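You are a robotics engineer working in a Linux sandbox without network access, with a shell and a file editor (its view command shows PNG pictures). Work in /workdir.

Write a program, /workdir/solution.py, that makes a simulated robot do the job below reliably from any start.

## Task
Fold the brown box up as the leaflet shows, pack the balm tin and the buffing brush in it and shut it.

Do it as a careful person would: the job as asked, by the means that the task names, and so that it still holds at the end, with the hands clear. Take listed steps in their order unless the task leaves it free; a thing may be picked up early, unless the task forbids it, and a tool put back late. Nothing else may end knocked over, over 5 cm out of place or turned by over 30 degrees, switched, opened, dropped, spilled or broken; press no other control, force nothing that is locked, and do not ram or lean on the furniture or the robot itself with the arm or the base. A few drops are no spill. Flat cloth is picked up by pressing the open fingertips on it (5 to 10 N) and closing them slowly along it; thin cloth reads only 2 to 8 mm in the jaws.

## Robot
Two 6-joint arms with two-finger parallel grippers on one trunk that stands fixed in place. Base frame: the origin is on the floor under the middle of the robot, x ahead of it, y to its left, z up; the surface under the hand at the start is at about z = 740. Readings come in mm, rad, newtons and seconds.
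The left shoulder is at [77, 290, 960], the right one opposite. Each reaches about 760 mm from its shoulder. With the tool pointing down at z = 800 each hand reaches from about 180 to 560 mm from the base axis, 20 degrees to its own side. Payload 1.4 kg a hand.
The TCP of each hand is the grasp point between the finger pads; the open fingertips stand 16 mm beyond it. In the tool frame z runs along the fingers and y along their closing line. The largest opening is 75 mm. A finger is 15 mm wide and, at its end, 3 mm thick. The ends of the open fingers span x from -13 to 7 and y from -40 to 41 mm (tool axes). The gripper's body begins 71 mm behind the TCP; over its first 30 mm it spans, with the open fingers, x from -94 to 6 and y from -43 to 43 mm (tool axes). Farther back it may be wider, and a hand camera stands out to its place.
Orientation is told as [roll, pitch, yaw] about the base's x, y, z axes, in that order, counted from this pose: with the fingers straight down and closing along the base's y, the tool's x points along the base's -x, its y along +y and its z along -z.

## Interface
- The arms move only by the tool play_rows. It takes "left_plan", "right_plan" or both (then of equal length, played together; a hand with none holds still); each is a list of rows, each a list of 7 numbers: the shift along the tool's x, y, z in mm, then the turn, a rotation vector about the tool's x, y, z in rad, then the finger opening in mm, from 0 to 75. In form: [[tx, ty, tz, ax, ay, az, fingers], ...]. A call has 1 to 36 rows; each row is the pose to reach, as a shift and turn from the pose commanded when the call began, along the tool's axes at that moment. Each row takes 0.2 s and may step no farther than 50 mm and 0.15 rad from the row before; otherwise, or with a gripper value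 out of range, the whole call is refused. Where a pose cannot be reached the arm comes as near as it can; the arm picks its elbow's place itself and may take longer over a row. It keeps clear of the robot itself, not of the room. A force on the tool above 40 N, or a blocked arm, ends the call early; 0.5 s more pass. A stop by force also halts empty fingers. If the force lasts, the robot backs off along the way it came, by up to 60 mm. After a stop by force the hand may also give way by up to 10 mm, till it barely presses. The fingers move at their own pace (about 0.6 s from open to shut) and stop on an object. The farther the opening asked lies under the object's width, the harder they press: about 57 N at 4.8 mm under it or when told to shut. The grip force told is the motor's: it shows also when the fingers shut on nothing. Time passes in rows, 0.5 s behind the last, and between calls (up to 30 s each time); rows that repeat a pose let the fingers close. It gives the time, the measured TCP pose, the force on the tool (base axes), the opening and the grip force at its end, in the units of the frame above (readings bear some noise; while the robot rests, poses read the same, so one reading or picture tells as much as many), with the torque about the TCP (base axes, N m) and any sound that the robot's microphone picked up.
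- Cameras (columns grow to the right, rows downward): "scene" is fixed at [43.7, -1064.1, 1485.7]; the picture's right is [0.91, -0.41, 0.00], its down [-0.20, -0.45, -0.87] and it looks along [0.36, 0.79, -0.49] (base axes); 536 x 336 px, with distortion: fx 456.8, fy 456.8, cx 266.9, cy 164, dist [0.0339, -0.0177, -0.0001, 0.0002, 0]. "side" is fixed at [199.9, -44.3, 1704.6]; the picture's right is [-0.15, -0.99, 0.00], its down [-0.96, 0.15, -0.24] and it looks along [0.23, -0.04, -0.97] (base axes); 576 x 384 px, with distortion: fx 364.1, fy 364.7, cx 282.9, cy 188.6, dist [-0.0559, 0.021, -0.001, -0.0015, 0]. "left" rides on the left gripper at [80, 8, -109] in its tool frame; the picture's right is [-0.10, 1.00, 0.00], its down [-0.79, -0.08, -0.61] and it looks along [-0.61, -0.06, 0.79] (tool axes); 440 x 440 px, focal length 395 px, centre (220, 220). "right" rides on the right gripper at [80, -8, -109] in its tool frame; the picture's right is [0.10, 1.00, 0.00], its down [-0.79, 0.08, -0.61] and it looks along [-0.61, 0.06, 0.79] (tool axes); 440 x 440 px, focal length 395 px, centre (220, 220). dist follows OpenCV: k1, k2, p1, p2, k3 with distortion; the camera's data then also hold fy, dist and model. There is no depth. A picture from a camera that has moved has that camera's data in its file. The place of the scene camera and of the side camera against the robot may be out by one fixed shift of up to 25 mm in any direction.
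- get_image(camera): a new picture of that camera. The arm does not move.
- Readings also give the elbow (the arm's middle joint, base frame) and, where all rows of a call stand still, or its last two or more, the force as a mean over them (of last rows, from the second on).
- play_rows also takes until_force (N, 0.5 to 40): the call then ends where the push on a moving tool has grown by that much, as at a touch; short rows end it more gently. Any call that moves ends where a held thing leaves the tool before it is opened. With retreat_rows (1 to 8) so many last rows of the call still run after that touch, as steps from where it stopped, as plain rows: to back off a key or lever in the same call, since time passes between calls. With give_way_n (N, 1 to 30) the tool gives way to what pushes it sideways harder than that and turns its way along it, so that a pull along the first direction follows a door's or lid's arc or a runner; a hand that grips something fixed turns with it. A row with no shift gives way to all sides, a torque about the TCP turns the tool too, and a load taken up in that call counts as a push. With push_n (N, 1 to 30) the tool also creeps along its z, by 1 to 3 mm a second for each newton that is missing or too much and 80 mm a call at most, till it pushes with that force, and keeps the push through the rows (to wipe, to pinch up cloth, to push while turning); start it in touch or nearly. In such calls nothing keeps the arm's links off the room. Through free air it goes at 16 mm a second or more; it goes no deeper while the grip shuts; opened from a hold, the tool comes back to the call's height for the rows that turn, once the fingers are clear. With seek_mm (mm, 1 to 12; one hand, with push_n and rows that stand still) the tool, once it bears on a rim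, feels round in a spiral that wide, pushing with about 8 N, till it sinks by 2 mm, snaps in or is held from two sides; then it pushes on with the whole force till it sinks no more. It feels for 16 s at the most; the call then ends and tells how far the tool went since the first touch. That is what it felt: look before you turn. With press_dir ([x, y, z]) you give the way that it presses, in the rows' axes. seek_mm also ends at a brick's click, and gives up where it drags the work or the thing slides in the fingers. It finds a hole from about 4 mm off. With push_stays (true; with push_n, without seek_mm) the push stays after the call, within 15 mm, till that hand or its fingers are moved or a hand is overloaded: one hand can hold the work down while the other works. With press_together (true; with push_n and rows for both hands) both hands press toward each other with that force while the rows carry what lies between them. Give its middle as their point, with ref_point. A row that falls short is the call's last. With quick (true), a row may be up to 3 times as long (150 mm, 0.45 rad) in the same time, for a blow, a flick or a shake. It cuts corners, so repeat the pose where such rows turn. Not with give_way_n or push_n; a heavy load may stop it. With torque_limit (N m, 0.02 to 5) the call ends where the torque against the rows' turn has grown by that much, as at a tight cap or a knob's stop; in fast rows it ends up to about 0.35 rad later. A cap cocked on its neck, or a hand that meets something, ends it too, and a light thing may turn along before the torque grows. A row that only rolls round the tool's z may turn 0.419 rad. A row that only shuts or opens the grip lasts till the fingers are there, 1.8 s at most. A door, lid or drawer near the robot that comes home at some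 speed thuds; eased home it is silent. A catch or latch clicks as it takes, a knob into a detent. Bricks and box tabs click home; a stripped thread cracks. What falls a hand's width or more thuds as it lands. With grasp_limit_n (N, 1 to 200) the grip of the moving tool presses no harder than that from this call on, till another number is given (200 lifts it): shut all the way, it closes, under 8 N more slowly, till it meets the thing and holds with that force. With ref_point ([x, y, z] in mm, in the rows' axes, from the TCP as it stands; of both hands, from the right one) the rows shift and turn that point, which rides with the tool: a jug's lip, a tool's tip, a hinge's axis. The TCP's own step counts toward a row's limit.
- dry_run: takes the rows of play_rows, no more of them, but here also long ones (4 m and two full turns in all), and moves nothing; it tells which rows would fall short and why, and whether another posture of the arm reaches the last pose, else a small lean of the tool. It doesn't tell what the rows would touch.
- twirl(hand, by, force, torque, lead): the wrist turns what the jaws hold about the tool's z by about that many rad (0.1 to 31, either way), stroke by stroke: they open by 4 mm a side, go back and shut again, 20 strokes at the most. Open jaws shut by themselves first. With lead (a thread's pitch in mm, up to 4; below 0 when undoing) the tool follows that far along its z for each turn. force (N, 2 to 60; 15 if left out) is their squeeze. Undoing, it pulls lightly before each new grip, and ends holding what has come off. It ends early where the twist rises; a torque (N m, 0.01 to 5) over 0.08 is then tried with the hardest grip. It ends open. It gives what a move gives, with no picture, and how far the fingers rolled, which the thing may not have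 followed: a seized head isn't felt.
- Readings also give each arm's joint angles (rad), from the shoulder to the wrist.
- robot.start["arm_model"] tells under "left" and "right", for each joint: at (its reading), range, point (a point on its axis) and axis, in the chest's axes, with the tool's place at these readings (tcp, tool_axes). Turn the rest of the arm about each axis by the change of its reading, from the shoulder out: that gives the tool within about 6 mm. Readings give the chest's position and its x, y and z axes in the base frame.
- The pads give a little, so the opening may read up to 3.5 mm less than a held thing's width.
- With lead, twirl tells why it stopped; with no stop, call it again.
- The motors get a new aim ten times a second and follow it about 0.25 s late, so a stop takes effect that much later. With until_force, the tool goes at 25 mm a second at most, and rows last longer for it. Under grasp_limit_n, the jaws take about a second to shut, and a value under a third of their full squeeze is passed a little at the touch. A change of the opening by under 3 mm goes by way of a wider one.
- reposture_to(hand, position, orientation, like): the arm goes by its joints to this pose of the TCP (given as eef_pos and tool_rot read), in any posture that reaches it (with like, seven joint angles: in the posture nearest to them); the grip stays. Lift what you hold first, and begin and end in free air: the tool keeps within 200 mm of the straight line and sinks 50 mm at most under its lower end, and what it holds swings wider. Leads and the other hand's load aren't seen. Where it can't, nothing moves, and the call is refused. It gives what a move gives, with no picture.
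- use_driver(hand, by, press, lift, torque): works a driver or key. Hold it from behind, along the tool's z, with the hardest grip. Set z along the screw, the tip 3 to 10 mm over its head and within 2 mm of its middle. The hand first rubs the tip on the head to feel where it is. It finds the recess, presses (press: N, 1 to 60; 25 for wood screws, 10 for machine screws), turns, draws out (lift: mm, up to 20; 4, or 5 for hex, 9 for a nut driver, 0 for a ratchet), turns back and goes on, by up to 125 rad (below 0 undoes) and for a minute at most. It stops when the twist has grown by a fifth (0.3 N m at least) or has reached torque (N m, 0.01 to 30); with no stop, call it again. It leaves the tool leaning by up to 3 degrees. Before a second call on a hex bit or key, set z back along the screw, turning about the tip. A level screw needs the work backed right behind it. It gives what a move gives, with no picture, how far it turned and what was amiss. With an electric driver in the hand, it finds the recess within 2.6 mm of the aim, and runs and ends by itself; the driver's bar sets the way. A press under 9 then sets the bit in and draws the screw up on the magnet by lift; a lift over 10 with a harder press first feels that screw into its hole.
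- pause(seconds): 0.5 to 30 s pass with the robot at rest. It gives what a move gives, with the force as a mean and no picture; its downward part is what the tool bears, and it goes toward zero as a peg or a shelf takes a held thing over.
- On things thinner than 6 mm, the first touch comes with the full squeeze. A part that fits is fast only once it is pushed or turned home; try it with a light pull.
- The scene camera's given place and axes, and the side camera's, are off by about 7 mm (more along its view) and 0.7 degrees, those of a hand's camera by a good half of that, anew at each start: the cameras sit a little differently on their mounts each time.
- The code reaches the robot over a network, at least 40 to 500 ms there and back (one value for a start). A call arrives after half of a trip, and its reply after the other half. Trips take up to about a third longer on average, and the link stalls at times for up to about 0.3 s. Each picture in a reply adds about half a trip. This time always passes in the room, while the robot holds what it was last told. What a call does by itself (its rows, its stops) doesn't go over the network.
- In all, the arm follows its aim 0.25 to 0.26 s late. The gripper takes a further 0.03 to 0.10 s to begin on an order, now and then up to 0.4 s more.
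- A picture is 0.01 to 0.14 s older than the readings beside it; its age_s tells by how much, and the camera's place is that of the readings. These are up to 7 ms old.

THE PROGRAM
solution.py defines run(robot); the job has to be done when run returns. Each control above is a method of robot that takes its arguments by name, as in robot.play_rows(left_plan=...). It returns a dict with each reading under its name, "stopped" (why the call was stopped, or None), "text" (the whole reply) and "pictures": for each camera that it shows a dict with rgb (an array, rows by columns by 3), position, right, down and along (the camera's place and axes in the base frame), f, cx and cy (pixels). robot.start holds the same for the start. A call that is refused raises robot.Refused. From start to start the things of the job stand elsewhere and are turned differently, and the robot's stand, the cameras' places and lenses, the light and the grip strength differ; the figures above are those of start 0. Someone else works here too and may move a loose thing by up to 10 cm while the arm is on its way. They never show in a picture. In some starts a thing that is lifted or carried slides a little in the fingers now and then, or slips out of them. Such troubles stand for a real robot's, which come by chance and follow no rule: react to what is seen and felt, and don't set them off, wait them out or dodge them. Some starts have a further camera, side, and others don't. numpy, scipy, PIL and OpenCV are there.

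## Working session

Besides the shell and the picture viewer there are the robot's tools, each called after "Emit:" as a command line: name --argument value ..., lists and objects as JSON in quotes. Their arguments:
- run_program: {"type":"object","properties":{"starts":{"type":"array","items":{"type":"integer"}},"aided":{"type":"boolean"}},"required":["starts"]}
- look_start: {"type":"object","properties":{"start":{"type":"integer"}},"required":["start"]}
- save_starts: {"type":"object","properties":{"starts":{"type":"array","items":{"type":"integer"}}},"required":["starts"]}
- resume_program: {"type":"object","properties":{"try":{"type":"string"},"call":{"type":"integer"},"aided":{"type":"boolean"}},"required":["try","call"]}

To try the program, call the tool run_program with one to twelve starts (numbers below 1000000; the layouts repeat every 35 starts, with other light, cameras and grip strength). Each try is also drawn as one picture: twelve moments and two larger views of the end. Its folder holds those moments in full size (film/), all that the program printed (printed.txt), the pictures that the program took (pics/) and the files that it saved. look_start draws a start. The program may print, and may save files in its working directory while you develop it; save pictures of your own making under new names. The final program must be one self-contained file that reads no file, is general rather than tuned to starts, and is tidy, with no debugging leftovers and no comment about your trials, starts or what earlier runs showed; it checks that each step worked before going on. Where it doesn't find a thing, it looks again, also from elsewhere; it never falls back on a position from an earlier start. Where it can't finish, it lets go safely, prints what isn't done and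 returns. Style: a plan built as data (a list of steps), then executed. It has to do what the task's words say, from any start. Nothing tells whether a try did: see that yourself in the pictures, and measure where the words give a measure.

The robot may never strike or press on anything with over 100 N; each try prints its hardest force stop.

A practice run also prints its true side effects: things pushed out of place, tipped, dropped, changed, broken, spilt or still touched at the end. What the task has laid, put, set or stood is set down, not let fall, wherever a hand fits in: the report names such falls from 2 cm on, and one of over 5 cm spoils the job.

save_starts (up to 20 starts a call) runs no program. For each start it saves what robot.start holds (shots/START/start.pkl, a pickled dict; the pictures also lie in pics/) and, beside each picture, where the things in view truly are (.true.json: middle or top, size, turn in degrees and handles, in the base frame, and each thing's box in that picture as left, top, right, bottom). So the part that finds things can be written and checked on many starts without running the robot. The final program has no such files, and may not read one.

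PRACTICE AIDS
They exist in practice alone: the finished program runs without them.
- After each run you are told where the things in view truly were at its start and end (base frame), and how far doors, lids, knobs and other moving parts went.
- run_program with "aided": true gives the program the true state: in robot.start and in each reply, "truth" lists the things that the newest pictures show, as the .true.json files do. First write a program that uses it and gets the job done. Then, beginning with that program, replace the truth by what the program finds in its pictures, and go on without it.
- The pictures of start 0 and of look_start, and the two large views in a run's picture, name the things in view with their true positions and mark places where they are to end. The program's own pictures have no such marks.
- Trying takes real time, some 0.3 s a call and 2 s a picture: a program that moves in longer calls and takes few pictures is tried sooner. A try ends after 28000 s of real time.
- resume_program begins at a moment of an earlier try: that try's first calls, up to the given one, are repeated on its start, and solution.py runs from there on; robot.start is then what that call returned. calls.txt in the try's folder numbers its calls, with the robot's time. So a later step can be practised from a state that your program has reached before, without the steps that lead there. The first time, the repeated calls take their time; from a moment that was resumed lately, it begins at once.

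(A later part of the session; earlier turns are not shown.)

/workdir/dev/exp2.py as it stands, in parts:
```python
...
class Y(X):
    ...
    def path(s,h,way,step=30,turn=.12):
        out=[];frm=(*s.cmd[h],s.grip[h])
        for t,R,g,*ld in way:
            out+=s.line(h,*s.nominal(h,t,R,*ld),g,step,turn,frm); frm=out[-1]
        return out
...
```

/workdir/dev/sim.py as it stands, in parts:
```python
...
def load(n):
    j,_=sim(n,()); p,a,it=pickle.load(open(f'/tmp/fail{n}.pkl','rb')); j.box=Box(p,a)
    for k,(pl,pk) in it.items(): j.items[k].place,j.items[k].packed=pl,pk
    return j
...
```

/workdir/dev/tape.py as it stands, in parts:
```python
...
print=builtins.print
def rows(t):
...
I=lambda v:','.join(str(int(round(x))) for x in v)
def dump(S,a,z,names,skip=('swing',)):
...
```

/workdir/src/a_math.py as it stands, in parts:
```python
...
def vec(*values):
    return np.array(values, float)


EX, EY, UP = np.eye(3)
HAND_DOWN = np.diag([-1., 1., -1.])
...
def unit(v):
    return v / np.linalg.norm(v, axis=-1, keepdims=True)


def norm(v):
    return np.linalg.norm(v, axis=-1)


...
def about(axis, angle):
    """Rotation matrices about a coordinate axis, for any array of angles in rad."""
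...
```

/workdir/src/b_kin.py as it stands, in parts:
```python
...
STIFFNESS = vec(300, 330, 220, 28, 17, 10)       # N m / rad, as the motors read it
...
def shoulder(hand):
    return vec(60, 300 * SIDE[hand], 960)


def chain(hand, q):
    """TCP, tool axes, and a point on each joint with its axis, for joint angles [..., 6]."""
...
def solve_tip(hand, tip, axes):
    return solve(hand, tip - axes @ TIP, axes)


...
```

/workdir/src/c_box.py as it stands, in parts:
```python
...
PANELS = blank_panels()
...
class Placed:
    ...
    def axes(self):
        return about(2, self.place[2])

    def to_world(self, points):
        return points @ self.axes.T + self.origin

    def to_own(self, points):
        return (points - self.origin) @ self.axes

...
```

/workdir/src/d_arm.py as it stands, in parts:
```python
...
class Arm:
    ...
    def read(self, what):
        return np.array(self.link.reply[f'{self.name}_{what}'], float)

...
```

```bash
cd /workdir; export OMP_NUM_THREADS=1 OPENBLAS_NUM_THREADS=1; cat > /tmp/q.py <<'E'
import sys; sys.argv=['x']
exec(open('/workdir/dev/tape.py').read().split("if __name__")[0])
S=rows('087_start40')
for e in S['tape']:
    if e['n'] in (61,62,63,104): print(e['n'],e['a'],e['r']['text'],'\n',e['right'][1].round(2),e['right'][4])
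E
python3 /tmp/q.py; cat src/b_kin.py | sed -n 1,110p
```

```text
61 {'right_plan': 3} time: 131.8
left_eef_pos: [93.3, 567.0, 1020.9]
left_tool_rot: [0.009, -0.188, 1.477]
left_contact_force: [-0.7, 0.6, 0.4]
left_torque: [-0.01, -0.02, 0.04]
left_finger_gap: 75.2
left_grip_force: 0.2
left_joint angles: [-1.443, -0.007, 0.0, 1.653, 1.306, 1.585, 0.033]
left_elbow: [60.3, 317.1, 1223.3]
right_eef_pos: [323.7, -176.6, 754.3]
right_tool_rot: [-0.042, -0.052, 2.093]
right_contact_force: [0.8, 3.1, 16.4]
right_torque: [-0.26, 0.36, 0.07]
right_finger_gap: 74.9
right_grip_force: 0.1
right_joint angles: [0.56, 0.433, 0.0, 2.314, 0.349, 1.52, -1.529]
right_elbow: [168.9, -230.1, 1199.6]
right joints allow a turn about the tool's z of: [3.84, -0.524]
chest position: [-0.2, 0.2, 960.1]
chest axes: [[1.0, 0.0, 0.0002], [0.0, 1.0, -0.0002], [-0.0002, 0.0002, 1.0]] 
 [[-0.01  1.   -0.04]
 [ 1.    0.01 -0.01]
 [-0.01 -0.04 -1.  ]] [ 0.56  0.43  2.32  0.35  1.52 -1.53]
62 {'right_plan': 8, 'push_n': np.float64(12.272981083065932), 'press_dir': [-0.45642313574123927, 0.7142276085385787, 0.5306193026656661]} time: 134.1
left_eef_pos: [93.3, 567.0, 1020.9]
left_tool_rot: [0.009, -0.19, 1.477]
left_contact_force: [-0.7, -0.5, 0.9]
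left_mean force: [0.26, 0.94, 0.32]
left_torque: [-0.03, -0.04, 0.01]
left_finger_gap: 75.2
left_grip_force: 0.2
left_joint angles: [-1.443, -0.007, 0.0, 1.653, 1.306, 1.585, 0.033]
left_elbow: [60.3, 317.1, 1223.3]
right_eef_pos: [320.5, -177.4, 753.1]
right_tool_rot: [-0.047, -0.04, 2.094]
right_contact_force: [1.9, 2.5, 23.7]
right_mean force: [1.9, 2.88, 22.0]
right_torque: [-0.38, 0.91, -0.07]
right_finger_gap: 74.6
right_grip_force: 0.1
right_joint angles: [0.571, 0.428, 0.0, 2.337, 0.33, 1.534, -1.522]
right_elbow: [170.1, -229.4, 1199.4]
right joints allow a turn about the tool's z of: [3.84, -0.524]
chest position: [-0.3, 0.3, 960.1]
chest axes: [[1.0, 0.0, 0.0002], [0.0, 1.0, -0.0002], [-0.0002, 0.0002, 1.0]] 
 [[-0.01  1.   -0.04]
 [ 1.    0.01  0.  ]
 [ 0.   -0.04 -1.  ]] [ 0.57  0.43  2.34  0.33  1.53 -1.52]
63 {'right_plan': 2, 'grasp_limit_n': 12, 'push_n': np.float64(12.133212112091329), 'press_dir': [-0.4677187199051398, 0.7105268611843698, 0.5257288070724156]} time: 135.6
left_eef_pos: [93.4, 566.9, 1020.8]
left_tool_rot: [0.007, -0.188, 1.477]
left_contact_force: [0.3, 0.4, 0.4]
left_torque: [0.03, -0.01, 0.0]
left_finger_gap: 75.2
left_grip_force: 0.0
left_joint angles: [-1.443, -0.007, 0.0, 1.653, 1.306, 1.585, 0.033]
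left_elbow: [60.3, 317.1, 1223.3]
right_eef_pos: [321.0, -177.9, 754.8]
right_tool_rot: [-0.045, -0.028, 2.091]
right_contact_force: [-1.2, 0.2, 6.3]
right_torque: [0.11, -0.19, 0.05]
right_finger_gap: 64.1
right_grip_force: 0.2
right_joint angles: [0.576, 0.424, 0.0, 2.332, 0.339, 1.545, -1.513]
right_elbow: [167.4, -230.1, 1200.2]
right joints allow a turn about the tool's z of: [3.84, -0.524]
chest position: [-0.2, 0.2, 960.1]
chest axes: [[1.0, 0.0, 0.0001], [0.0, 1.0, -0.0001], [-0.0001, 0.0001, 1.0]]
stops so far: 1, the hardest at 40 N
stopped in row 1 (right hand): the force on the tool passed its limit at 40 N (the readings are from after the stop); the commanded pose is now the measured one 
 [[ 0.01  1.   -0.04]
 [ 1.   -0.01  0.02]
 [ 0.02 -0.04 -1.  ]] [ 0.58  0.43  2.33  0.34  1.55 -1.51]
104 {'right_plan': 2, 'grasp_limit_n': 12, 'push_n': np.float64(14.540206222608278), 'press_dir': [-0.7206233602811164, 0.4560122745850691, 0.5222593015398621]} time: 206.4
left_eef_pos: [93.6, 567.0, 1020.9]
left_tool_rot: [0.007, -0.19, 1.477]
left_contact_force: [0.0, -0.2, -0.7]
left_mean force: [0.08, 0.12, -0.03]
left_torque: [-0.04, 0.01, -0.01]
left_finger_gap: 75.2
left_grip_force: 0.0
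left_joint angles: [-1.442, -0.007, 0.0, 1.653, 1.306, 1.585, 0.033]
left_elbow: [60.3, 317.1, 1223.3]
right_eef_pos: [310.5, -183.8, 752.4]
right_tool_rot: [-0.035, 0.21, 2.081]
right_contact_force: [-4.2, 4.3, 26.5]
right_mean force: [-3.69, 3.53, 26.48]
right_torque: [0.09, 0.1, 0.02]
right_finger_gap: 63.9
right_grip_force: 10.7
right_joint angles: [0.717, 0.483, 0.0, 2.34, 0.325, 1.784, -1.365]
right_elbow: [169.7, -206.0, 1193.5]
right joints allow a turn about the tool's z of: [3.665, -0.524]
chest position: [-0.4, 0.3, 960.1]
chest axes: [[1.0, 0.0, 0.0004], [0.0, 1.0, -0.0002], [-0.0004, 0.0002, 1.0]]
stops so far: 3, the hardest at 40 N 
 [[ 0.    1.   -0.03]
 [ 0.97  0.    0.25]
 [ 0.25 -0.03 -0.97]] [ 0.72  0.48  2.34  0.33  1.78 -1.37]
# ---------------------------------------------------------------- the arms' shape

SIDE = {'left': 1., 'right': -1.}
Q_LOW = vec(-2.583, -1.535, 0.45, -1.535, 0.035, -2.059)
Q_HIGH = vec(3.019, 2.059, 3.054, 1.535, 3.106, 2.059)
FLANGE_TO_TOOL = np.array([[0, 0, 1.], [0, 1, 0], [-1, 0, 0]])
WRIST_TO_TCP = vec(166.3, 0, -44)
UPPER_ARM, FOREARM, WRIST = vec(0, 0, 264), vec(245, 0, 60), vec(74, 0, 0)
TIP = vec(1, 0, 16)                              # between the fingers' ends, in tool axes
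STIFFNESS = vec(300, 330, 220, 28, 17, 10)       # N m / rad, as the motors read it
FLEX = vec(0, .5, 1, 5, 5, 0) / 1000             # rad / N m, which the motors don't read
SLAB_FRONT, SLAB_TOP = 170., 886.                # the plate that the arms stand on
ARM_BALLS = 15                                   # how many of an arm's balls lie before the hand's


def shoulder(hand):
    return vec(60, 300 * SIDE[hand], 960)


def chain(hand, q):
    """TCP, tool axes, and a point on each joint with its axis, for joint angles [..., 6]."""
    s = SIDE[hand]
    r1 = about(2, -s * q[..., 0])
    r2 = r1 @ about(1, q[..., 1])
    r3 = r2 @ about(1, q[..., 2] - np.pi / 2)
    r4 = r3 @ about(1, q[..., 3])
    r5 = r4 @ about(2, s * (q[..., 4] - np.pi / 2))
    r6 = r5 @ about(0, -s * q[..., 5])
    p2 = shoulder(hand) + 20 * r1[..., 0]
    p3 = p2 + r2 @ UPPER_ARM
    p4 = p3 + r3 @ FOREARM
    p5 = p4 + r4 @ WRIST
    points = np.stack([shoulder(hand) + 0 * p2, p2, p3, p4, p5, p5], -2)
    axes = np.stack([-s * r1[..., 2], r1[..., 1], r1[..., 1], r1[..., 1], s * r4[..., 2], -s * r5[..., 0]], -2)
    return p5 + r6 @ WRIST_TO_TCP, r6 @ FLANGE_TO_TOOL, points, axes


def elbow_angles(out, up):
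    """Joints 2 and 3 that bring joint 4 so far out and up; NaN beyond the reach."""
    l1, l2 = norm(UPPER_ARM), norm(FOREARM)
    c = (out ** 2 + up ** 2 - l1 ** 2 - l2 ** 2) / (2 * l1 * l2)
    bend = np.arccos(np.where(np.abs(c) <= 1, c, np.nan))
    return (np.arctan2(out, up) - np.arctan2(l2 * np.sin(bend), l1 + l2 * c),
            bend + np.arctan2(FOREARM[2], FOREARM[0]))


def solve(hand, tcp, axes):
    """Joint angles for TCP poses [..., 3], [..., 3, 3]."""
    s = SIDE[hand]
    flange = axes @ FLANGE_TO_TOOL.T
    w = tcp - flange @ WRIST_TO_TCP - shoulder(hand)
    heading = np.arctan2(w[..., 1], w[..., 0])
    m = about(2, -heading) @ flange
    swing = np.arcsin(np.clip(m[..., 1, 0], -1, 1))
    dip = np.arctan2(-m[..., 2, 0], m[..., 0, 0])
    roll = np.arctan2(-m[..., 1, 2], m[..., 1, 1])
    q2, q3 = elbow_angles(np.hypot(w[..., 0], w[..., 1]) - 20 - WRIST[0] * np.cos(dip),
                          w[..., 2] + WRIST[0] * np.sin(dip))
    return np.stack([-s * heading, q2, q3, dip - q2 - q3 + np.pi / 2, np.pi / 2 + s * swing, -s * roll], -1)


def solve_tip(hand, tip, axes):
    return solve(hand, tip - axes @ TIP, axes)


def joint_room(q):
    """The least distance of any joint from its ends, in rad."""
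    return np.nan_to_num(np.minimum(q - Q_LOW, Q_HIGH - q).min(-1), nan=-9.)


def raised(q, up, out):
    """The posture with the wrist carried up and out, and its own joints unchanged."""
    p = about(1, q[1]) @ (UPPER_ARM + about(1, q[2] - np.pi / 2) @ FOREARM)
    return np.r_[q[0], elbow_angles(p[0] + out, p[2] + up), q[3:]]


def gravity_torque(hand, q):
    tcp, axes, points, joint_axes = chain(hand, q)
    links = [(1.5, points[1:3].mean(0)), (1., points[2:4].mean(0)), (.45, points[3:5].mean(0)),
             (.4, points[4]), (.8, tcp + axes @ vec(-35, 0, -95))]
    torque = np.zeros(6)
    for last, (mass, centre) in enumerate(links, 2):
        torque[:last] += (joint_axes * np.cross(centre - points, -9.81e-3 * mass * UP)).sum(1)[:last]
    return torque


@functools.lru_cache(maxsize=None)
def tool_balls(hand, gap):
    """Balls (x, y, z, radius) in tool axes that fill the hand; the fingers' ends come last."""
    y = 8 * SIDE[hand]
    rods = [((-44, 0, -170), (-44, 0, -95), 30, 4), ((85, y, -116), (85, y, -116), 22, 1),
            ((20, y, -118), (50, y, -118), 8, 2)]
    for x0, x1, out, z, radius, count in ((-88, -6, 30 - gap / 2, -72, 17, 4), (-92, -6, 14, -56, 14, 4),
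                                          (-52, -3, 8, -32, 9, 4), (-22, 0, 3, -10, 6, 3), (1, 1, 1, 11, 4, 1)):
        for s in (-1, 1):
            rods.append(((x0, s * (gap / 2 + out), z), (x1, s * (gap / 2 + out), z), radius, count))
    return np.vstack([np.c_[np.linspace(a, b, count), np.full(count, radius)] for a, b, radius, count in rods])


def arm_balls(hand, q, gap=75.):
    """Centres [..., n, 3] and radii of balls that fill an arm and its hand, and the joints' points."""
    tcp, axes, points, joint_axes = chain(hand, q)
    j2, elbow, j4, j5 = (points[..., k, :] for k in (1, 2, 3, 4))
    motor = SIDE[hand] * joint_axes[..., 4, :]
    arm = [j2 + (elbow - j2) * t for t in np.linspace(.25, 1, 5)]
    arm += [elbow + (j4 - elbow) * t for t in np.linspace(.1, 1, 6)]
    arm += [(j4 + j5) / 2, j5, j5 + 50 * motor, j5 + 75 * motor]
    tool = tool_balls(hand, gap)
    centres = np.concatenate([np.stack(arm, -2), tcp[..., None, :] + tool[:, :3] @ np.swapaxes(axes, -1, -2)], -2)
    return centres, np.r_[[43] * 5, [35] * 8, 38, 38, tool[:, 3]], points
```

```bash
cd /workdir; export OMP_NUM_THREADS=1 OPENBLAS_NUM_THREADS=1; cat > /tmp/q.py <<'E'
import sys; sys.argv=['x']
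exec(open('/workdir/dev/tape.py').read().split("if __name__")[0])
import os
out=[]
for d in sorted(glob.glob('/workdir/runs/08[67]*')):
    t=os.path.basename(d)
    try: S=rows(t)
    except Exception as e: continue
    T=S['tape']
    for i,e in enumerate(T):
        if e['a'].get('grasp_limit_n')==12 and 'push_n' in e['a'] and e['who'][0]=='grip' and e['who'][1]=='run':
            h=e['hand']; p=T[i-1]; title=[l for l in S['log'][:e['log']] if l.startswith('lift')][-1]
            name=' '.join(title.split()[1:-2]); 
            if name not in PANELS: continue
            P=PANELS[name]; B=p['B']
            dw=(chain(h,p[h][4])[1]@np.array(e['a']['press_dir'])); db=dw@B.axes
            r=norm((B.to_world(p[h][0])-shoulder(h))[:2])
            nx=T[i+1]; stop2=bool(nx['r']['stopped']) and nx['who'][0]=='run'
            k=i
            while k<len(T)-1 and T[k]['who'][0]!='rise': k+=1
            bend=lambda b:b.bend(name)
            out.append(dict(t=t,n=e['n'],h=h,name=name,r=r,dz=db[2],dout=db@P.outward,dal=db@P.along,F=np.array(p['r'][h+'_mean force'])@B.axes@np.c_[P.outward,P.along,UP],stop=bool(e['r']['stopped']),stop2=stop2,gap=e[h][3],a0=bend(B),a1=bend(T[k]['B']),roll=np.degrees(np.arcsin(p[h][1][2,1]*np.sign(p[h][1][:,1]@P.outward))),pitch=np.degrees(np.arcsin(p[h][1][:,2]@P.along)),shift=B.to_own(e['B'].origin)@P.outward,Fe=e[h][2]@np.c_[P.outward,P.along,UP],Fr=nx[h][2]@np.c_[P.outward,P.along,UP],shift2=B.to_own(T[k]['B'].origin)@P.outward))
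pickle.dump(out,open('/tmp/lifts.pkl','wb'))
print(len(out),sum(o['stop'] for o in out),sum(o['stop2'] for o in out))
for o in sorted(out,key=lambda o:(o['stop'],o['stop2'],o['dout'])):
    if o['t'].startswith('087') or o['stop'] or o['stop2']: print(o['t'][1:3]+'_'+o['t'][9:],o['n'],o['h'][0],''.join(w[0] for w in o['name'].split()),f"r{o['r']:.0f} d{o['dout']:.1f},{o['dal']:.1f},{o['dz']:.1f} F{I(o['F'])} {I(o['Fe'])} ro{o['roll']:.0f} p{o['pitch']:.0f} g{o['gap']:.0f} s{o['shift']:.0f},{o['shift2']:.0f} a{o['a0']:.0f}>{o['a1']:.0f}",'STOP'*o['stop'],'stop2'*o['stop2'])
E
python3 /tmp/q.py > /tmp/q.out; head -1 /tmp/q.out; grep -c . /tmp/q.out; grep -i stop /tmp/q.out; grep -iv stop /tmp/q.out | awk 'NR%2==0'
```

```text
255 25 16
133
87_60 96 r ls r511 d-0.4,0.5,-0.8 F-2,1,22 4,2,22 ro-3 p-25 g60 s4,11 a0>4  stop2
86_61 421 l iw r315 d0.2,0.1,-1.0 F-2,1,24 1,2,22 ro-2 p-1 g66 s6,16 a0>5  stop2
86_55 779 r f r354 d0.6,-0.1,-0.8 F-3,2,22 3,2,22 ro-2 p-0 g60 s6,7 a0>18  stop2
86_35 976 r f r328 d0.6,-0.0,-0.8 F-3,-1,23 3,-4,23 ro-3 p0 g60 s4,4 a1>17  stop2
86_41 113 r rs r292 d0.6,0.5,-0.6 F-3,0,21 4,2,24 ro-2 p-1 g60 s4,12 a0>0  stop2
87_42 129 r rs r283 d0.6,0.3,-0.7 F-3,0,23 0,0,21 ro-2 p-1 g65 s7,7 a15>21  stop2
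86_35 806 r rw r294 d0.7,0.5,-0.6 F-3,1,21 2,4,25 ro-2 p-1 g64 s4,17 a0>1  stop2
87_64 701 r f r340 d0.7,0.1,-0.7 F-4,-2,22 1,-1,23 ro-2 p1 g63 s6,6 a9>16  stop2
87_64 687 r f r343 d0.7,0.1,-0.7 F-4,-3,21 2,-1,22 ro-3 p0 g56 s5,4 a0>9  stop2
86_39 448 r lw r280 d0.7,0.3,-0.6 F-3,1,21 0,1,23 ro-3 p-1 g56 s4,5 a1>12  stop2
87_40 562 r rw r290 d0.7,-0.3,-0.6 F-3,0,22 3,1,22 ro-2 p1 g63 s5,5 a1>14  stop2
86_46 94 r rs r277 d0.7,0.3,-0.6 F-3,1,21 1,2,23 ro-2 p-1 g58 s6,8 a12>17  stop2
86_46 79 r rs r278 d0.7,0.3,-0.6 F-3,0,22 2,2,21 ro-2 p-1 g62 s7,10 a1>12  stop2
87_64 62 r ls r327 d0.8,0.2,-0.6 F-3,1,21 2,1,24 ro-2 p-0 g61 s7,25 a0>1  stop2
87_42 113 r rs r283 d0.8,-0.4,-0.5 F-1,1,23 5,-1,26 ro-2 p12 g63 s5,5 a10>15  stop2
87_42 97 r rs r287 d0.8,-0.4,-0.5 F-3,1,22 2,1,25 ro-2 p11 g64 s4,5 a4>10  stop2
86_36 554 l f r492 d0.0,0.7,-0.7 F0,4,26 0,2,6 ro-2 p-24 g67 s4,2 a0>1 STOP 
86_61 604 l f r346 d0.3,-0.0,-1.0 F-2,2,24 1,-1,4 ro-2 p-0 g65 s6,3 a1>1 STOP 
87_40 78 r rs r284 d0.4,0.6,-0.7 F-1,2,23 2,2,7 ro-2 p-13 g62 s7,4 a0>0 STOP 
86_41 567 r lw r304 d0.5,-0.7,-0.5 F-3,-1,21 2,-1,6 ro-2 p1 g62 s5,2 a1>1 STOP 
87_68 226 r rs r230 d0.5,0.7,-0.5 F0,1,22 1,1,5 ro-2 p-1 g66 s6,3 a18>18 STOP 
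87_68 91 r rs r252 d0.5,-0.6,-0.6 F-1,-1,24 1,-1,4 ro-2 p1 g67 s5,4 a0>0 STOP 
87_68 146 r rs r217 d0.5,0.7,-0.5 F-1,1,23 1,1,5 ro-2 p-1 g68 s5,3 a17>17 STOP 
87_68 133 r rs r222 d0.6,0.7,-0.5 F0,2,25 2,2,5 ro-2 p-1 g70 s4,3 a17>17 STOP 
87_68 104 r rs r248 d0.6,0.6,-0.5 F-2,1,23 1,2,7 ro-2 p-1 g65 s7,5 a0>0 STOP 
87_40 496 r rw r366 d0.6,0.5,-0.6 F-3,-1,22 1,0,6 ro-2 p-12 g64 s3,2 a1>1 STOP 
87_40 522 r rw r283 d0.6,0.6,-0.5 F-2,1,23 -2,2,9 ro-2 p-0 g70 s3,2 a1>1 STOP 
87_68 254 r rs r259 d0.6,0.6,-0.6 F-2,2,24 4,1,5 ro-2 p-1 g65 s5,3 a18>18 STOP 
87_40 483 r rw r370 d0.6,0.5,-0.6 F-3,0,22 0,1,8 ro-2 p-12 g65 s4,4 a1>1 STOP 
87_40 548 r rw r283 d0.6,0.6,-0.5 F-1,2,24 -2,0,8 ro-2 p-1 g70 s2,1 a1>1 STOP 
87_40 470 r rw r368 d0.6,0.5,-0.6 F-3,-1,22 1,1,6 ro-2 p-11 g65 s4,3 a1>1 STOP 
87_40 428 r rw r357 d0.6,0.5,-0.6 F-3,-1,21 0,0,7 ro-2 p-12 g59 s5,2 a0>1 STOP 
87_40 442 r rw r358 d0.6,0.5,-0.6 F-2,-1,22 0,0,7 ro-2 p-12 g66 s4,4 a1>1 STOP 
87_40 456 r rw r357 d0.6,0.5,-0.6 F-2,-1,22 2,0,6 ro-2 p-11 g67 s3,1 a1>1 STOP 
87_40 92 r rs r277 d0.6,0.5,-0.5 F0,1,23 -1,2,6 ro-2 p-1 g67 s5,2 a0>0 STOP 
87_40 119 r rs r267 d0.7,0.5,-0.5 F-3,1,22 0,2,6 ro-2 p-1 g67 s3,1 a14>14 STOP 
87_100 110 r ls r195 d0.7,-0.6,-0.4 F-1,0,23 -1,-1,11 ro-2 p1 g72 s1,1 a0>0 STOP 
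87_40 131 r rs r265 d0.7,0.5,-0.5 F-3,3,24 -2,2,7 ro-2 p-0 g65 s6,3 a14>14 STOP 
87_40 63 r rs r286 d0.7,0.5,-0.5 F-3,2,22 1,1,6 ro-2 p-0 g64 s4,2 a0>0 STOP 
87_100 96 r ls r196 d0.7,-0.6,-0.4 F-2,-1,22 -1,-2,8 ro-2 p1 g70 s2,0 a0>0 STOP 
87_40 635 r f r237 d0.7,0.5,-0.5 F-3,1,22 2,0,6 ro-2 p-0 g67 s4,3 a1>1 STOP 
87_38 422 r lw r341 d-0.6,0.4,-0.7 F0,0,22 1,1,23 ro-2 p-1 g67 s2,2 a0>18  
87_100 64 r rs r418 d-0.5,0.4,-0.8 F3,1,21 2,1,24 ro-2 p-1 g66 s1,2 a0>14  
87_100 79 r rs r418 d-0.5,0.4,-0.8 F-1,1,22 1,0,24 ro-2 p-2 g67 s2,-11 a14>23  
87_64 76 r rs r505 d-0.5,0.4,-0.8 F-2,0,23 2,0,22 ro-3 p-0 g65 s4,5 a0>17  
87_40 534 r lw r460 d-0.4,-0.4,-0.8 F-2,0,23 2,-1,22 ro-3 p1 g68 s2,1 a1>23  
87_43 62 r ls r445 d-0.4,0.1,-0.9 F2,-3,23 1,0,25 ro-3 p1 g66 s4,4 a0>19  
87_60 495 r rw r462 d-0.4,0.4,-0.8 F1,1,21 0,1,24 ro-2 p-1 g68 s2,2 a1>20  
87_42 317 r iw r469 d-0.4,0.4,-0.8 F-2,0,24 0,0,24 ro-2 p-11 g68 s4,2 a0>19  
87_100 361 l iw r419 d-0.4,-0.1,-0.9 F-1,-2,23 1,-1,24 ro-2 p1 g70 s2,-5 a1>12  
87_100 390 l iw r415 d-0.4,-0.1,-0.9 F-1,-1,24 1,-3,24 ro-2 p1 g66 s3,-7 a15>21  
87_42 440 r lw r476 d-0.4,-0.5,-0.8 F-3,-1,24 -1,-3,24 ro-3 p0 g62 s1,-4 a0>19  
87_68 62 r ls r453 d-0.3,0.4,-0.8 F-1,1,23 1,2,24 ro-3 p-0 g66 s3,3 a0>17  
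87_38 275 r iw r485 d-0.3,0.5,-0.8 F-2,-2,22 3,-2,24 ro-2 p-11 g65 s1,-6 a10>18  
87_68 76 r ls r456 d-0.3,0.4,-0.9 F-2,1,23 2,1,24 ro-3 p-2 g67 s5,5 a17>30  
87_43 254 r iw r358 d-0.3,0.2,-0.9 F2,-2,23 2,-1,23 ro-2 p1 g65 s4,1 a0>19  
87_85 140 r rs r461 d-0.3,-0.5,-0.8 F0,1,22 0,0,24 ro-2 p12 g70 s3,-1 a1>21  
87_64 374 r iw r546 d-0.3,0.5,-0.8 F-1,2,22 0,3,23 ro-2 p-39 g66 s5,9 a1>0  
87_64 345 r iw r543 d-0.3,0.5,-0.8 F-2,2,22 0,2,20 ro-2 p-39 g63 s3,9 a0>0  
87_60 139 r ls r535 d-0.3,0.5,-0.8 F-5,5,25 2,3,22 ro-3 p-39 g56 s4,2 a8>8  
87_60 122 r ls r538 d-0.3,0.5,-0.8 F-2,4,22 4,4,21 ro-2 p-40 g59 s3,0 a6>8  
87_64 450 r iw r451 d-0.2,0.3,-0.9 F1,-4,22 1,-2,24 ro-2 p-0 g66 s4,-5 a10>14  
87_100 225 l ls r459 d-0.2,0.6,-0.8 F-1,-2,23 2,-1,24 ro-2 p-12 g65 s4,-6 a11>25  
87_85 303 r iw r409 d-0.2,0.1,-1.0 F-2,-1,23 1,-2,24 ro-2 p1 g67 s4,3 a1>16  
87_60 329 r iw r353 d-0.2,0.0,-1.0 F-1,0,24 1,-3,24 ro-2 p1 g63 s5,5 a4>27  
87_38 545 r rw r318 d-0.1,-0.4,-0.9 F-1,2,24 1,1,24 ro-2 p-1 g67 s4,4 a15>30  
87_68 476 r iw r341 d0.0,-0.2,-1.0 F-3,-1,24 2,-3,25 ro-2 p1 g64 s5,-2 a18>25  
87_85 472 r lw r329 d0.1,0.0,-1.0 F-2,-1,24 1,-3,23 ro-2 p1 g68 s4,2 a0>22  
87_85 79 r ls r369 d0.3,-0.5,-0.9 F0,-4,23 5,-3,24 ro-2 p29 g65 s6,-0 a8>19  
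87_43 362 r lw r484 d0.3,-0.7,-0.7 F-3,-1,21 1,-4,23 ro-2 p27 g60 s4,6 a0>14  
87_42 535 r f r348 d0.3,0.1,-1.0 F-2,-1,24 2,-2,23 ro-2 p0 g60 s5,5 a13>29  
87_38 78 r rs r384 d0.3,-0.3,-0.9 F-3,2,23 1,2,23 ro-2 p-1 g62 s4,1 a13>24  
87_42 408 r rw r323 d0.4,0.7,-0.7 F-1,4,24 0,6,26 ro-2 p-14 g63 s3,6 a0>18  
87_40 104 r rs r278 d0.4,0.6,-0.7 F-3,4,24 1,6,26 ro-2 p-14 g64 s8,11 a0>14  
87_85 532 r f r355 d0.5,0.1,-0.9 F-4,-1,23 0,-2,24 ro-2 p1 g66 s5,21 a0>18  
87_64 137 r ls r334 d0.5,-0.5,-0.7 F-3,-1,20 4,-1,24 ro-2 p14 g60 s7,26 a1>12  
87_40 661 r f r319 d0.5,-0.0,-0.9 F-3,-1,24 1,0,23 ro-2 p1 g65 s6,5 a1>22  
87_68 267 r rs r259 d0.6,-0.6,-0.6 F-2,0,22 4,-2,26 ro-2 p1 g63 s7,8 a18>28  
87_60 480 r lw r303 d0.6,-0.6,-0.5 F-3,-1,21 3,-3,24 ro-2 p1 g62 s4,13 a1>1  
87_42 506 r f r271 d0.6,0.6,-0.6 F0,1,24 0,3,25 ro-2 p-1 g66 s5,4 a0>13  
87_100 473 l lw r324 d0.6,0.5,-0.6 F-3,1,22 1,3,25 ro-2 p-1 g65 s4,4 a14>28  
87_43 527 r f r266 d0.7,0.5,-0.5 F-3,0,20 3,1,22 ro-2 p-0 g61 s8,8 a18>28  
87_40 577 r rw r281 d0.7,-0.4,-0.6 F-3,-2,22 4,-2,24 ro-2 p1 g61 s5,6 a14>25  
87_100 124 r ls r194 d0.7,-0.6,-0.5 F-3,0,20 2,-3,21 ro-2 p1 g62 s6,29 a0>11  
87_64 168 r ls r326 d0.7,-0.4,-0.6 F-3,-1,21 2,0,22 ro-2 p0 g60 s6,6 a12>24  
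87_100 591 r f r273 d0.7,-0.4,-0.6 F-3,-1,22 4,-1,22 ro-2 p1 g63 s8,8 a1>17  
87_38 481 r rw r244 d0.7,0.5,-0.4 F-3,1,19 0,2,21 ro-2 p-0 g58 s4,4 a11>20  
```

```bash
cd /workdir; cat > /tmp/q2.py <<'E'
import pickle,numpy as np
O=pickle.load(open('/tmp/lifts.pkl','rb'))
def rep(l,S):
    if S: print(l,len(S),'ok %.2f'%np.mean([o['a1']>=(14 if o['name']=='inner wall' else 17) for o in S]),'stop %.2f'%np.mean([o['stop'] or o['stop2'] for o in S]),'drag>10 %.2f'%np.mean([abs(o['shift2'])>10 for o in S]),'a1 flat %.0f'%np.median([o['a1'] for o in S if o['a0']<3] or [0]))
for a,b in((-1,-.35),(-.35,-.1),(-.1,.2),(.2,.45),(.45,.6),(.6,1)):
    rep(f'dout {a},{b}',[o for o in O if a<=o['dout']<b and abs(o['pitch'])<20])
for a,b in((0,6),(6,20),(20,32),(32,50)):
    rep(f'pitch {a},{b}',[o for o in O if a<=abs(o['pitch'])<b and o['dout']<.45])
for a,b in((0,.25),(.25,.45),(.45,1)):
    rep(f'dal {a},{b}',[o for o in O if a<=abs(o['dal'])<b and o['dout']<.45 and abs(o['pitch'])<20])
for n in set(o['name'] for o in O): rep(n,[o for o in O if o['name']==n and o['dout']<.45 and abs(o['pitch'])<20])
for h in 'left','right': rep(h,[o for o in O if o['h']==h and o['dout']<.45 and abs(o['pitch'])<20])
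E
python3 /tmp/q2.py; cat src/g_plan.py | sed -n 1,125p
```

```text
dout -1,-0.35 45 ok 0.76 stop 0.00 drag>10 0.07 a1 flat 19
dout -0.35,-0.1 38 ok 0.79 stop 0.00 drag>10 0.05 a1 flat 19
dout -0.1,0.2 12 ok 0.92 stop 0.00 drag>10 0.00 a1 flat 21
dout 0.2,0.45 22 ok 0.59 stop 0.14 drag>10 0.32 a1 flat 13
dout 0.45,0.6 35 ok 0.51 stop 0.31 drag>10 0.29 a1 flat 12
dout 0.6,1 45 ok 0.31 stop 0.56 drag>10 0.13 a1 flat 1
pitch 0,6 88 ok 0.81 stop 0.02 drag>10 0.08 a1 flat 19
pitch 6,20 29 ok 0.59 stop 0.03 drag>10 0.17 a1 flat 13
pitch 20,32 31 ok 0.45 stop 0.06 drag>10 0.13 a1 flat 10
pitch 32,50 25 ok 0.00 stop 0.00 drag>10 0.12 a1 flat 1
dal 0,0.25 51 ok 0.80 stop 0.04 drag>10 0.06 a1 flat 19
dal 0.25,0.45 37 ok 0.81 stop 0.00 drag>10 0.08 a1 flat 19
dal 0.45,1 29 ok 0.59 stop 0.03 drag>10 0.21 a1 flat 13
flap 10 ok 0.80 stop 0.10 drag>10 0.20 a1 flat 20
right side 17 ok 0.59 stop 0.06 drag>10 0.35 a1 flat 14
right wing 18 ok 0.89 stop 0.00 drag>10 0.06 a1 flat 20
left side 20 ok 0.75 stop 0.00 drag>10 0.10 a1 flat 17
left wing 16 ok 0.94 stop 0.00 drag>10 0.00 a1 flat 21
inner wall 36 ok 0.67 stop 0.03 drag>10 0.03 a1 flat 9
left 12 ok 0.75 stop 0.17 drag>10 0.08 a1 flat 18
right 105 ok 0.75 stop 0.01 drag>10 0.10 a1 flat 18
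# ---------------------------------------------------------------- choosing hands, postures and the box's place

ENOUGH = .2     # of scores: 0 is at some limit, 1 is well clear of all
HOVER = 50.     # from this height a hand comes down to hold the card


class Move:
    """One way for a hand to do its part: key waypoints, the points that need table under them, and details."""

    def __init__(self, how, keys, cost=0., feet=((0, 0),), limit=1.):
        self.how, self.keys, self.cost, self.limit = how, keys, cost, limit
        self.feet = np.array([vec(*foot[:2], 0) for foot in feet])


def clear_moves(hand, moves, cloud, margin=2.):
    """The moves whose hand keeps off the table and off the points, the fingers' ends aside."""
    tree = cKDTree(np.vstack([cloud[cloud[:, 2] > 2 * CARD], -999 * UP]))
    kept = []
    for move in moves:
        centres, radii = (np.array(part) for part in zip(*(key.balls(hand) for key in move.keys)))
        if ((centres[..., 2] - radii)[:, :-2].min() > margin
                and (tree.query(centres, distance_upper_bound=60)[0] - radii).min() > margin):
            kept.append(move)
    return kept


class Moves:
    """A hand's moves for one purpose, rated together for many places of the thing they belong to."""

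    def __init__(self, arm, moves):
        self.arm, self.hand, self.moves = arm, arm.name, moves
        self.tips = np.array([[key.tip for key in move.keys] for move in moves])
        self.axes = np.array([[key.axes for key in move.keys] for move in moves])
        self.feet = np.array([move.feet for move in moves])
        self.costs, self.limits = np.array([(move.cost, move.limit) for move in moves]).T
        self.gap = max(key.gap for key in moves[0].keys)

    def balls(self):
        balls = tool_balls(self.hand, self.gap)
        return self.tips[:, :, None] + (balls[:, :3] - TIP) @ np.swapaxes(self.axes, -1, -2), balls[:, 3]

    def rate(self, room, places):
        """Scores [place, move] and postures [place, move, key, 6]."""
        tips, axes = on_places(places, self.tips), about(2, places[:, 2, None, None]) @ self.axes
        readings = rough_readings(self.hand, self.arm.cal, tips, axes)
        scores = np.minimum.reduce([(joint_room(readings).min(-1) - .01) / .24,
                                    np.nan_to_num(readings[..., 2].min(-1) - Q_LOW[2] - .1) / .55,
                                    room.on_top(on_places(places, self.feet)).min(-1) / 25,
                                    np.broadcast_to(self.limits, tips.shape[:2])])
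        reached = scores > 0
        q = np.full(readings.shape, np.nan)
        if reached.any():
            q[reached] = solve_tip(self.hand, tips[reached], axes[reached])
            q = np.where(np.isnan(q), readings, q)
            centres, radii, points = arm_balls(self.hand, q[reached], self.gap)
            wrist = (centres[..., :ARM_BALLS, 2] - radii[:ARM_BALLS]).min(-1) - TABLE - 20
            clearance = np.minimum.reduce([body_room(centres, radii, points) + 6, wrist,
                                           room.clearance(centres, radii) - 2])
            scores[reached] = np.minimum(scores[reached], clearance.min(-1) / 25)
        return scores, q


class Choice:
    def __init__(self, score, value, arm=None, move=None, aids=()):
        self.score, self.value, self.arm, self.move, self.aids = score, value, arm, move, aids


class Team:
    """The moves of the working hand and, for each duty of the other, its moves and the keys during which it lasts."""

    def __init__(self, arm, helper, moves, duties=()):
        self.usable = bool(moves) and all(aids for aids, _ in duties)
        if not self.usable:
            return
        self.work = Moves(arm, moves)
        self.duties = []
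        centres, radii = self.work.balls()
        for aids, during in duties:
            aid = Moves(helper, aids)
            aid_centres, aid_radii = aid.balls()
            apart = [np.minimum(mutual_room(aid_centres[:, 0], aid_radii, own.reshape(-1, 3), np.tile(radii, len(own))),
                                mutual_room(aid_centres[:, -1, None], aid_radii, own[[0, -1]], radii).min(1))
                     for own in centres[:, during]]
            self.duties.append((aid, during, self.apart_score(np.array(apart))))

    @staticmethod
    def apart_score(clearance):
        return np.minimum((clearance - 4) / 24, 1)

    def choices(self, room, places, tries):
        """The best choice for each place."""
        scores, q = self.work.rate(room, places)
        best = [Choice(-1., -1.)] * len(places)
        hopeful = np.flatnonzero(scores.max(1) > 0)
        if not len(hopeful):
            return best
        rated = [aid.rate(room, places[hopeful]) for aid, _, _ in self.duties]
        for row, place in enumerate(hopeful):
            pairs = [np.minimum(apart, aid_scores[row]) for (_, _, apart), (aid_scores, _) in zip(self.duties, rated)]
            values = np.minimum.reduce([scores[place]] + [pair.max(1) for pair in pairs]) - self.work.costs
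            for move in np.argsort(-values)[:tries]:
                if values[move] <= max(best[place].value, -.3):
                    break
                score, cost, aids = scores[place, move], self.work.costs[move], []
                for (aid, during, _), pair, (_, aid_q) in zip(self.duties, pairs, rated):
                    few = np.argsort(aid.costs - pair[move])[:3 * tries]
                    own = arm_balls(self.work.hand, q[place, move, during], self.work.gap)
                    others = arm_balls(aid.hand, aid_q[row, few][:, [0, -1], None], aid.gap)
                    apart = np.nan_to_num(mutual_room(*own[:2], *others[:2]), nan=-99)
                    apart = np.minimum(apart[:, 0].min(1), apart[:, 1, [0, -1]].min(1))
                    both = np.minimum(pair[move, few], self.apart_score(apart))
                    pick = np.argmax(both - aid.costs[few])
                    score, cost = min(score, both[pick]), cost + aid.costs[few[pick]]
                    aids.append(aid.moves[few[pick]])
                if score > 0 and score - cost > best[place].value:
                    best[place] = Choice(score, score - cost, self.work.arm, self.work.moves[move], aids)
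        return best


def best_choices(teams, room, places, tries=2):
    options = [[Choice(-1., -1.)] * len(places)] + [team.choices(room, places, tries) for team in teams if team.usable]
    return [max(choices, key=lambda choice: choice.value) for choices in zip(*options)]


class Routes:
```

```bash
cd /workdir; export OMP_NUM_THREADS=1 OPENBLAS_NUM_THREADS=1; cat > /tmp/q.py <<'E'
import sys; sys.argv=['x']
exec(open('/workdir/dev/tape.py').read().split("if __name__")[0])
for r in (200,280,360,440,520):
    tip=vec(60+r,-300,742); tilt=max(0,(r-440)*.25)
    q=solve_tip('right',tip,about(1,-np.radians(tilt))@about(2,1.)@HAND_DOWN)
    _,_,P,A=chain('right',q); L=np.cross(A,tip-P)/1000; C=(L.T/STIFFNESS)@L*1000; K=np.linalg.inv(C)
    g=unit(C[:,2]); h=unit(g+UP)
    print(r,'C',C[0,0].round(2),C[1,1].round(2),C[2,2].round(2),C[0,2].round(2),'Kzz',K[2,2].round(2),'Kxz',K[0,2].round(2),'give',g.round(2),(g@K@g).round(2),'half',(h@K@h).round(2),(K@h).round(2))
E
python3 /tmp/q.py; python3 dev/tape.py 087_start64 56 66 ls;  python3 dev/tape.py 087_start64 336 460 iw | grep -v hover; python3 dev/tape.py 087_start42 92 100 rs
```

```text
200 C 3.6 2.19 0.24 0.12 Kzz 5.52 Kxz -0.22 give [ 0.27 -0.79  0.55] 1.27 half 3.67 [-0.12  0.5   4.44]
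280 C 3.53 2.3 0.38 0.22 Kzz 3.19 Kxz -0.21 give [ 0.4  -0.62  0.68] 1.21 half 2.37 [-0.12  0.27  2.71]
360 C 3.41 2.46 0.57 0.32 Kzz 2.03 Kxz -0.19 give [ 0.43 -0.47  0.77] 1.04 half 1.63 [-0.1   0.15  1.79]
440 C 3.23 2.67 0.81 0.39 Kzz 1.39 Kxz -0.17 give [ 0.4  -0.36  0.84] 0.87 half 1.17 [-0.09  0.1   1.26]
520 C 3.09 2.92 1.36 1.4 Kzz 1.49 Kxz -0.68 give [ 0.71 -0.17  0.69] 0.35 half 0.85 [-0.37  0.11  1.09]
59 R hover -104,20,9 F0,-1,3 g75 lag1,0,0 a0   
60 R land -109,19,-1 F-1,0,16 g75 lag6,-3,5 a0   
61 R grip -112,18,-1 F3,2,21 g75 lag4,-4,5 a0   
62 R grip -106,17,-1 F-2,1,24 g61 lag2,-5,5 a0 box-7,0,0   
63 R run -82,17,6 F0,1,10 g16 lag-24,-7,0 a1 box-21,-2,0  STOP 
While about to lift the left side off the table: the right arm stopped (row 21  at 40 N
64 R grip -93,15,12 F5,5,14 g46 lag-11,-1,6 a1   
65 R unload -92,16,14 F3,3,2 g45 lag-4,-3,-6 a1   
66 R rise -83,20,72 F0,1,-2 g46 lag12,5,-11 a1 box3,0,0   
343 R land -3,-129,1 F-2,1,19 g74 lag14,-8,18 a0   
344 R grip -3,-127,-1 F-3,3,24 g74 lag13,-6,16 a0   
345 R grip -2,-127,-1 F-2,0,20 g63 lag15,-9,17 a0 box0,-3,0   
346 R run 3,-115,13 F3,-1,17 g0 lag8,-25,23 a0 box-6,-5,-1   
347 R grip 3,-122,21 F2,1,23 g18 lag8,-32,32 a0   
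348 R unload 10,-131,30 F0,2,4 g20 lag-19,17,-73 a0   
349 R rise 9,-132,62 F2,-1,-3 g20 lag-2,-1,-8 a0 box-2,-1,0   
lift inner wall R 1.0/0.5
357 R land -1,-129,1 F-4,3,17 g75 lag14,-9,18 a0   
358 R grip -2,-128,-2 F-3,2,24 g75 lag13,-8,16 a0   
359 R grip -2,-126,-1 F-3,0,22 g66 lag14,-10,17 a0 box1,-4,0   
360 R run 9,-106,0 F-13,19,24 g0 lag5,-21,9 a-1 box-13,-8,-2   
361 R grip 15,-113,13 F0,1,3 g20 lag10,-28,22 a-1   
362 R rise 11,-111,42 F2,-2,-3 g20 lag-4,3,-12 a-1   
lift inner wall R 1.0/0.5
372 R land -1,-132,0 F-3,6,17 g75 lag14,-12,18 a-1   
373 R grip -1,-130,-2 F-3,0,24 g75 lag13,-10,16 a-1   
374 R grip -2,-126,-2 F-3,0,23 g66 lag14,-11,16 a-1 box0,-4,0   
375 R run 0,-110,-1 F4,1,12 g0 lag9,-21,8 a0 box-3,-4,0   
376 R grip -1,-116,5 F3,3,14 g19 lag8,-27,14 a0   
377 R unload 3,-118,11 F-3,5,9 g20 lag-19,8,-38 a0 box2,-3,0   
378 R rise -1,-113,26 F0,-1,-3 g20 lag-9,7,-25 a0 box-3,3,-1   
lift inner wall R 1.0/0.5
388 R land -3,-131,1 F-1,2,18 g74 lag13,-10,19 a0   
389 R grip -3,-129,-2 F-2,3,23 g74 lag12,-8,17 a0   
390 R grip -2,-127,-1 F-1,-1,21 g66 lag14,-10,17 a0 box0,-4,0   
391 R run -4,-110,-3 F3,0,16 g0 lag5,-22,6 a0 box-2,-6,-1   
392 R grip -4,-117,4 F3,1,16 g19 lag5,-29,13 a0   
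393 R unload -1,-120,11 F-2,4,9 g20 lag-19,11,-44 a0 box0,-3,1   
394 R rise -4,-118,30 F1,-2,-3 g20 lag-8,4,-21 a0 box-3,3,-1   
lift inner wall R 0.9/0.4
404 R land -4,-131,1 F-3,4,14 g75 lag12,-10,20 a0   
405 R grip -5,-130,-1 F-2,0,22 g75 lag12,-8,17 a0   
406 R grip -4,-127,-1 F-1,-1,21 g66 lag12,-9,17 a0 box0,-4,0   
407 R run -3,-111,-3 F5,2,16 g0 lag4,-21,7 a0 box-3,-4,-1   
408 R grip -3,-118,5 F3,1,14 g19 lag4,-28,14 a0   
409 R unload 1,-121,11 F0,5,8 g20 lag-17,9,-41 a0 box0,-4,0   
410 R rise -3,-117,26 F2,-3,-4 g20 lag-10,5,-26 a0 box-5,2,-1   
slide right left side to [ 487. -301.] 8 goal [ 487. -301.] 8 cost 604 of 2093
417 R close_ -93,-2,63 F-4,4,2 g26 lag2,-1,2 a0   
418 R track -94,-3,55 F1,0,2 g26 lag1,-3,1 a0   
419 R track -95,-1,32 F-1,0,2 g26 lag0,-3,2 a0   
420 R close_ -95,-2,32 F-3,3,0 g2 lag0,-4,0 a0 box1,-3,-1   
421 R slide -96,0,32 F2,-4,5 g2 lag6,-4,0 a0 box13,53,-28   
422 R grip -95,0,32 F1,-1,0 g30 lag6,-5,0 a0   
423 R let_go -99,2,67 F0,0,-2 g30 lag5,-2,-4 a0   
lift inner wall R 0.9/0.8
432 R land -22,-132,-2 F-4,3,14 g74 lag3,-3,8 a0   
433 R grip -24,-130,-4 F4,-2,24 g74 lag1,-1,6 a0   
434 R grip -23,-127,-4 F3,-1,24 g67 lag1,-1,6 a0 box0,-3,0   
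435 R run -22,-128,12 F2,0,20 g37 lag1,-20,7 a1 box1,4,-1   
436 R grip -22,-134,18 F3,-1,21 g55 lag0,-25,14 a1   
437 R unload -21,-137,24 F4,-1,2 g57 lag-9,16,-34 a1   
438 R rise -20,-136,57 F0,1,-3 g57 lag4,1,-6 a1   
lift inner wall R 0.9/0.9
448 R land -22,-133,0 F-5,3,10 g75 lag4,-3,10 a1   
449 R grip -25,-132,-5 F5,-2,25 g75 lag1,-2,5 a1   
450 R grip -23,-128,-4 F2,-1,24 g66 lag2,-2,7 a1 box0,-3,1   
451 R run -24,-131,12 F-1,1,21 g45 lag1,-17,9 a12 box0,8,0   
452 R wait -24,-133,12 F1,0,20 g43  a14   
453 R grip -23,-138,17 F0,0,22 g61 lag2,-22,14 a1   
454 R unload -23,-142,23 F-1,2,4 g62 lag-4,17,-30 a1   
455 R rise -23,-141,57 F0,0,-3 g62 lag0,1,-6 a1   
92 R hover 101,0,12 F-1,0,3 g75 lag-4,0,2 a4   
93 R hover 103,-1,11 F0,1,2 g75 lag-3,-1,1 a4   
94 R hover 103,0,10 F1,0,1 g75 lag-2,-1,0 a4   
95 R land 109,4,1 F-2,-1,20 g75 lag-4,-1,4 a4   
96 R grip 111,4,1 F-2,0,22 g75 lag-2,0,4 a4   
97 R grip 106,4,1 F2,-1,25 g64 lag-2,0,4 a4 box5,0,0   
98 R run 105,4,12 F-4,-1,19 g62 lag26,4,1 a10  STOP 
While about to lift the right side off the table: the right arm stopped (row 15  at 42 N
99 R grip 108,4,14 F-2,0,22 g74 lag4,1,2 a10   
100 R unload 108,2,17 F1,0,5 g75 lag0,4,-7 a10   
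```

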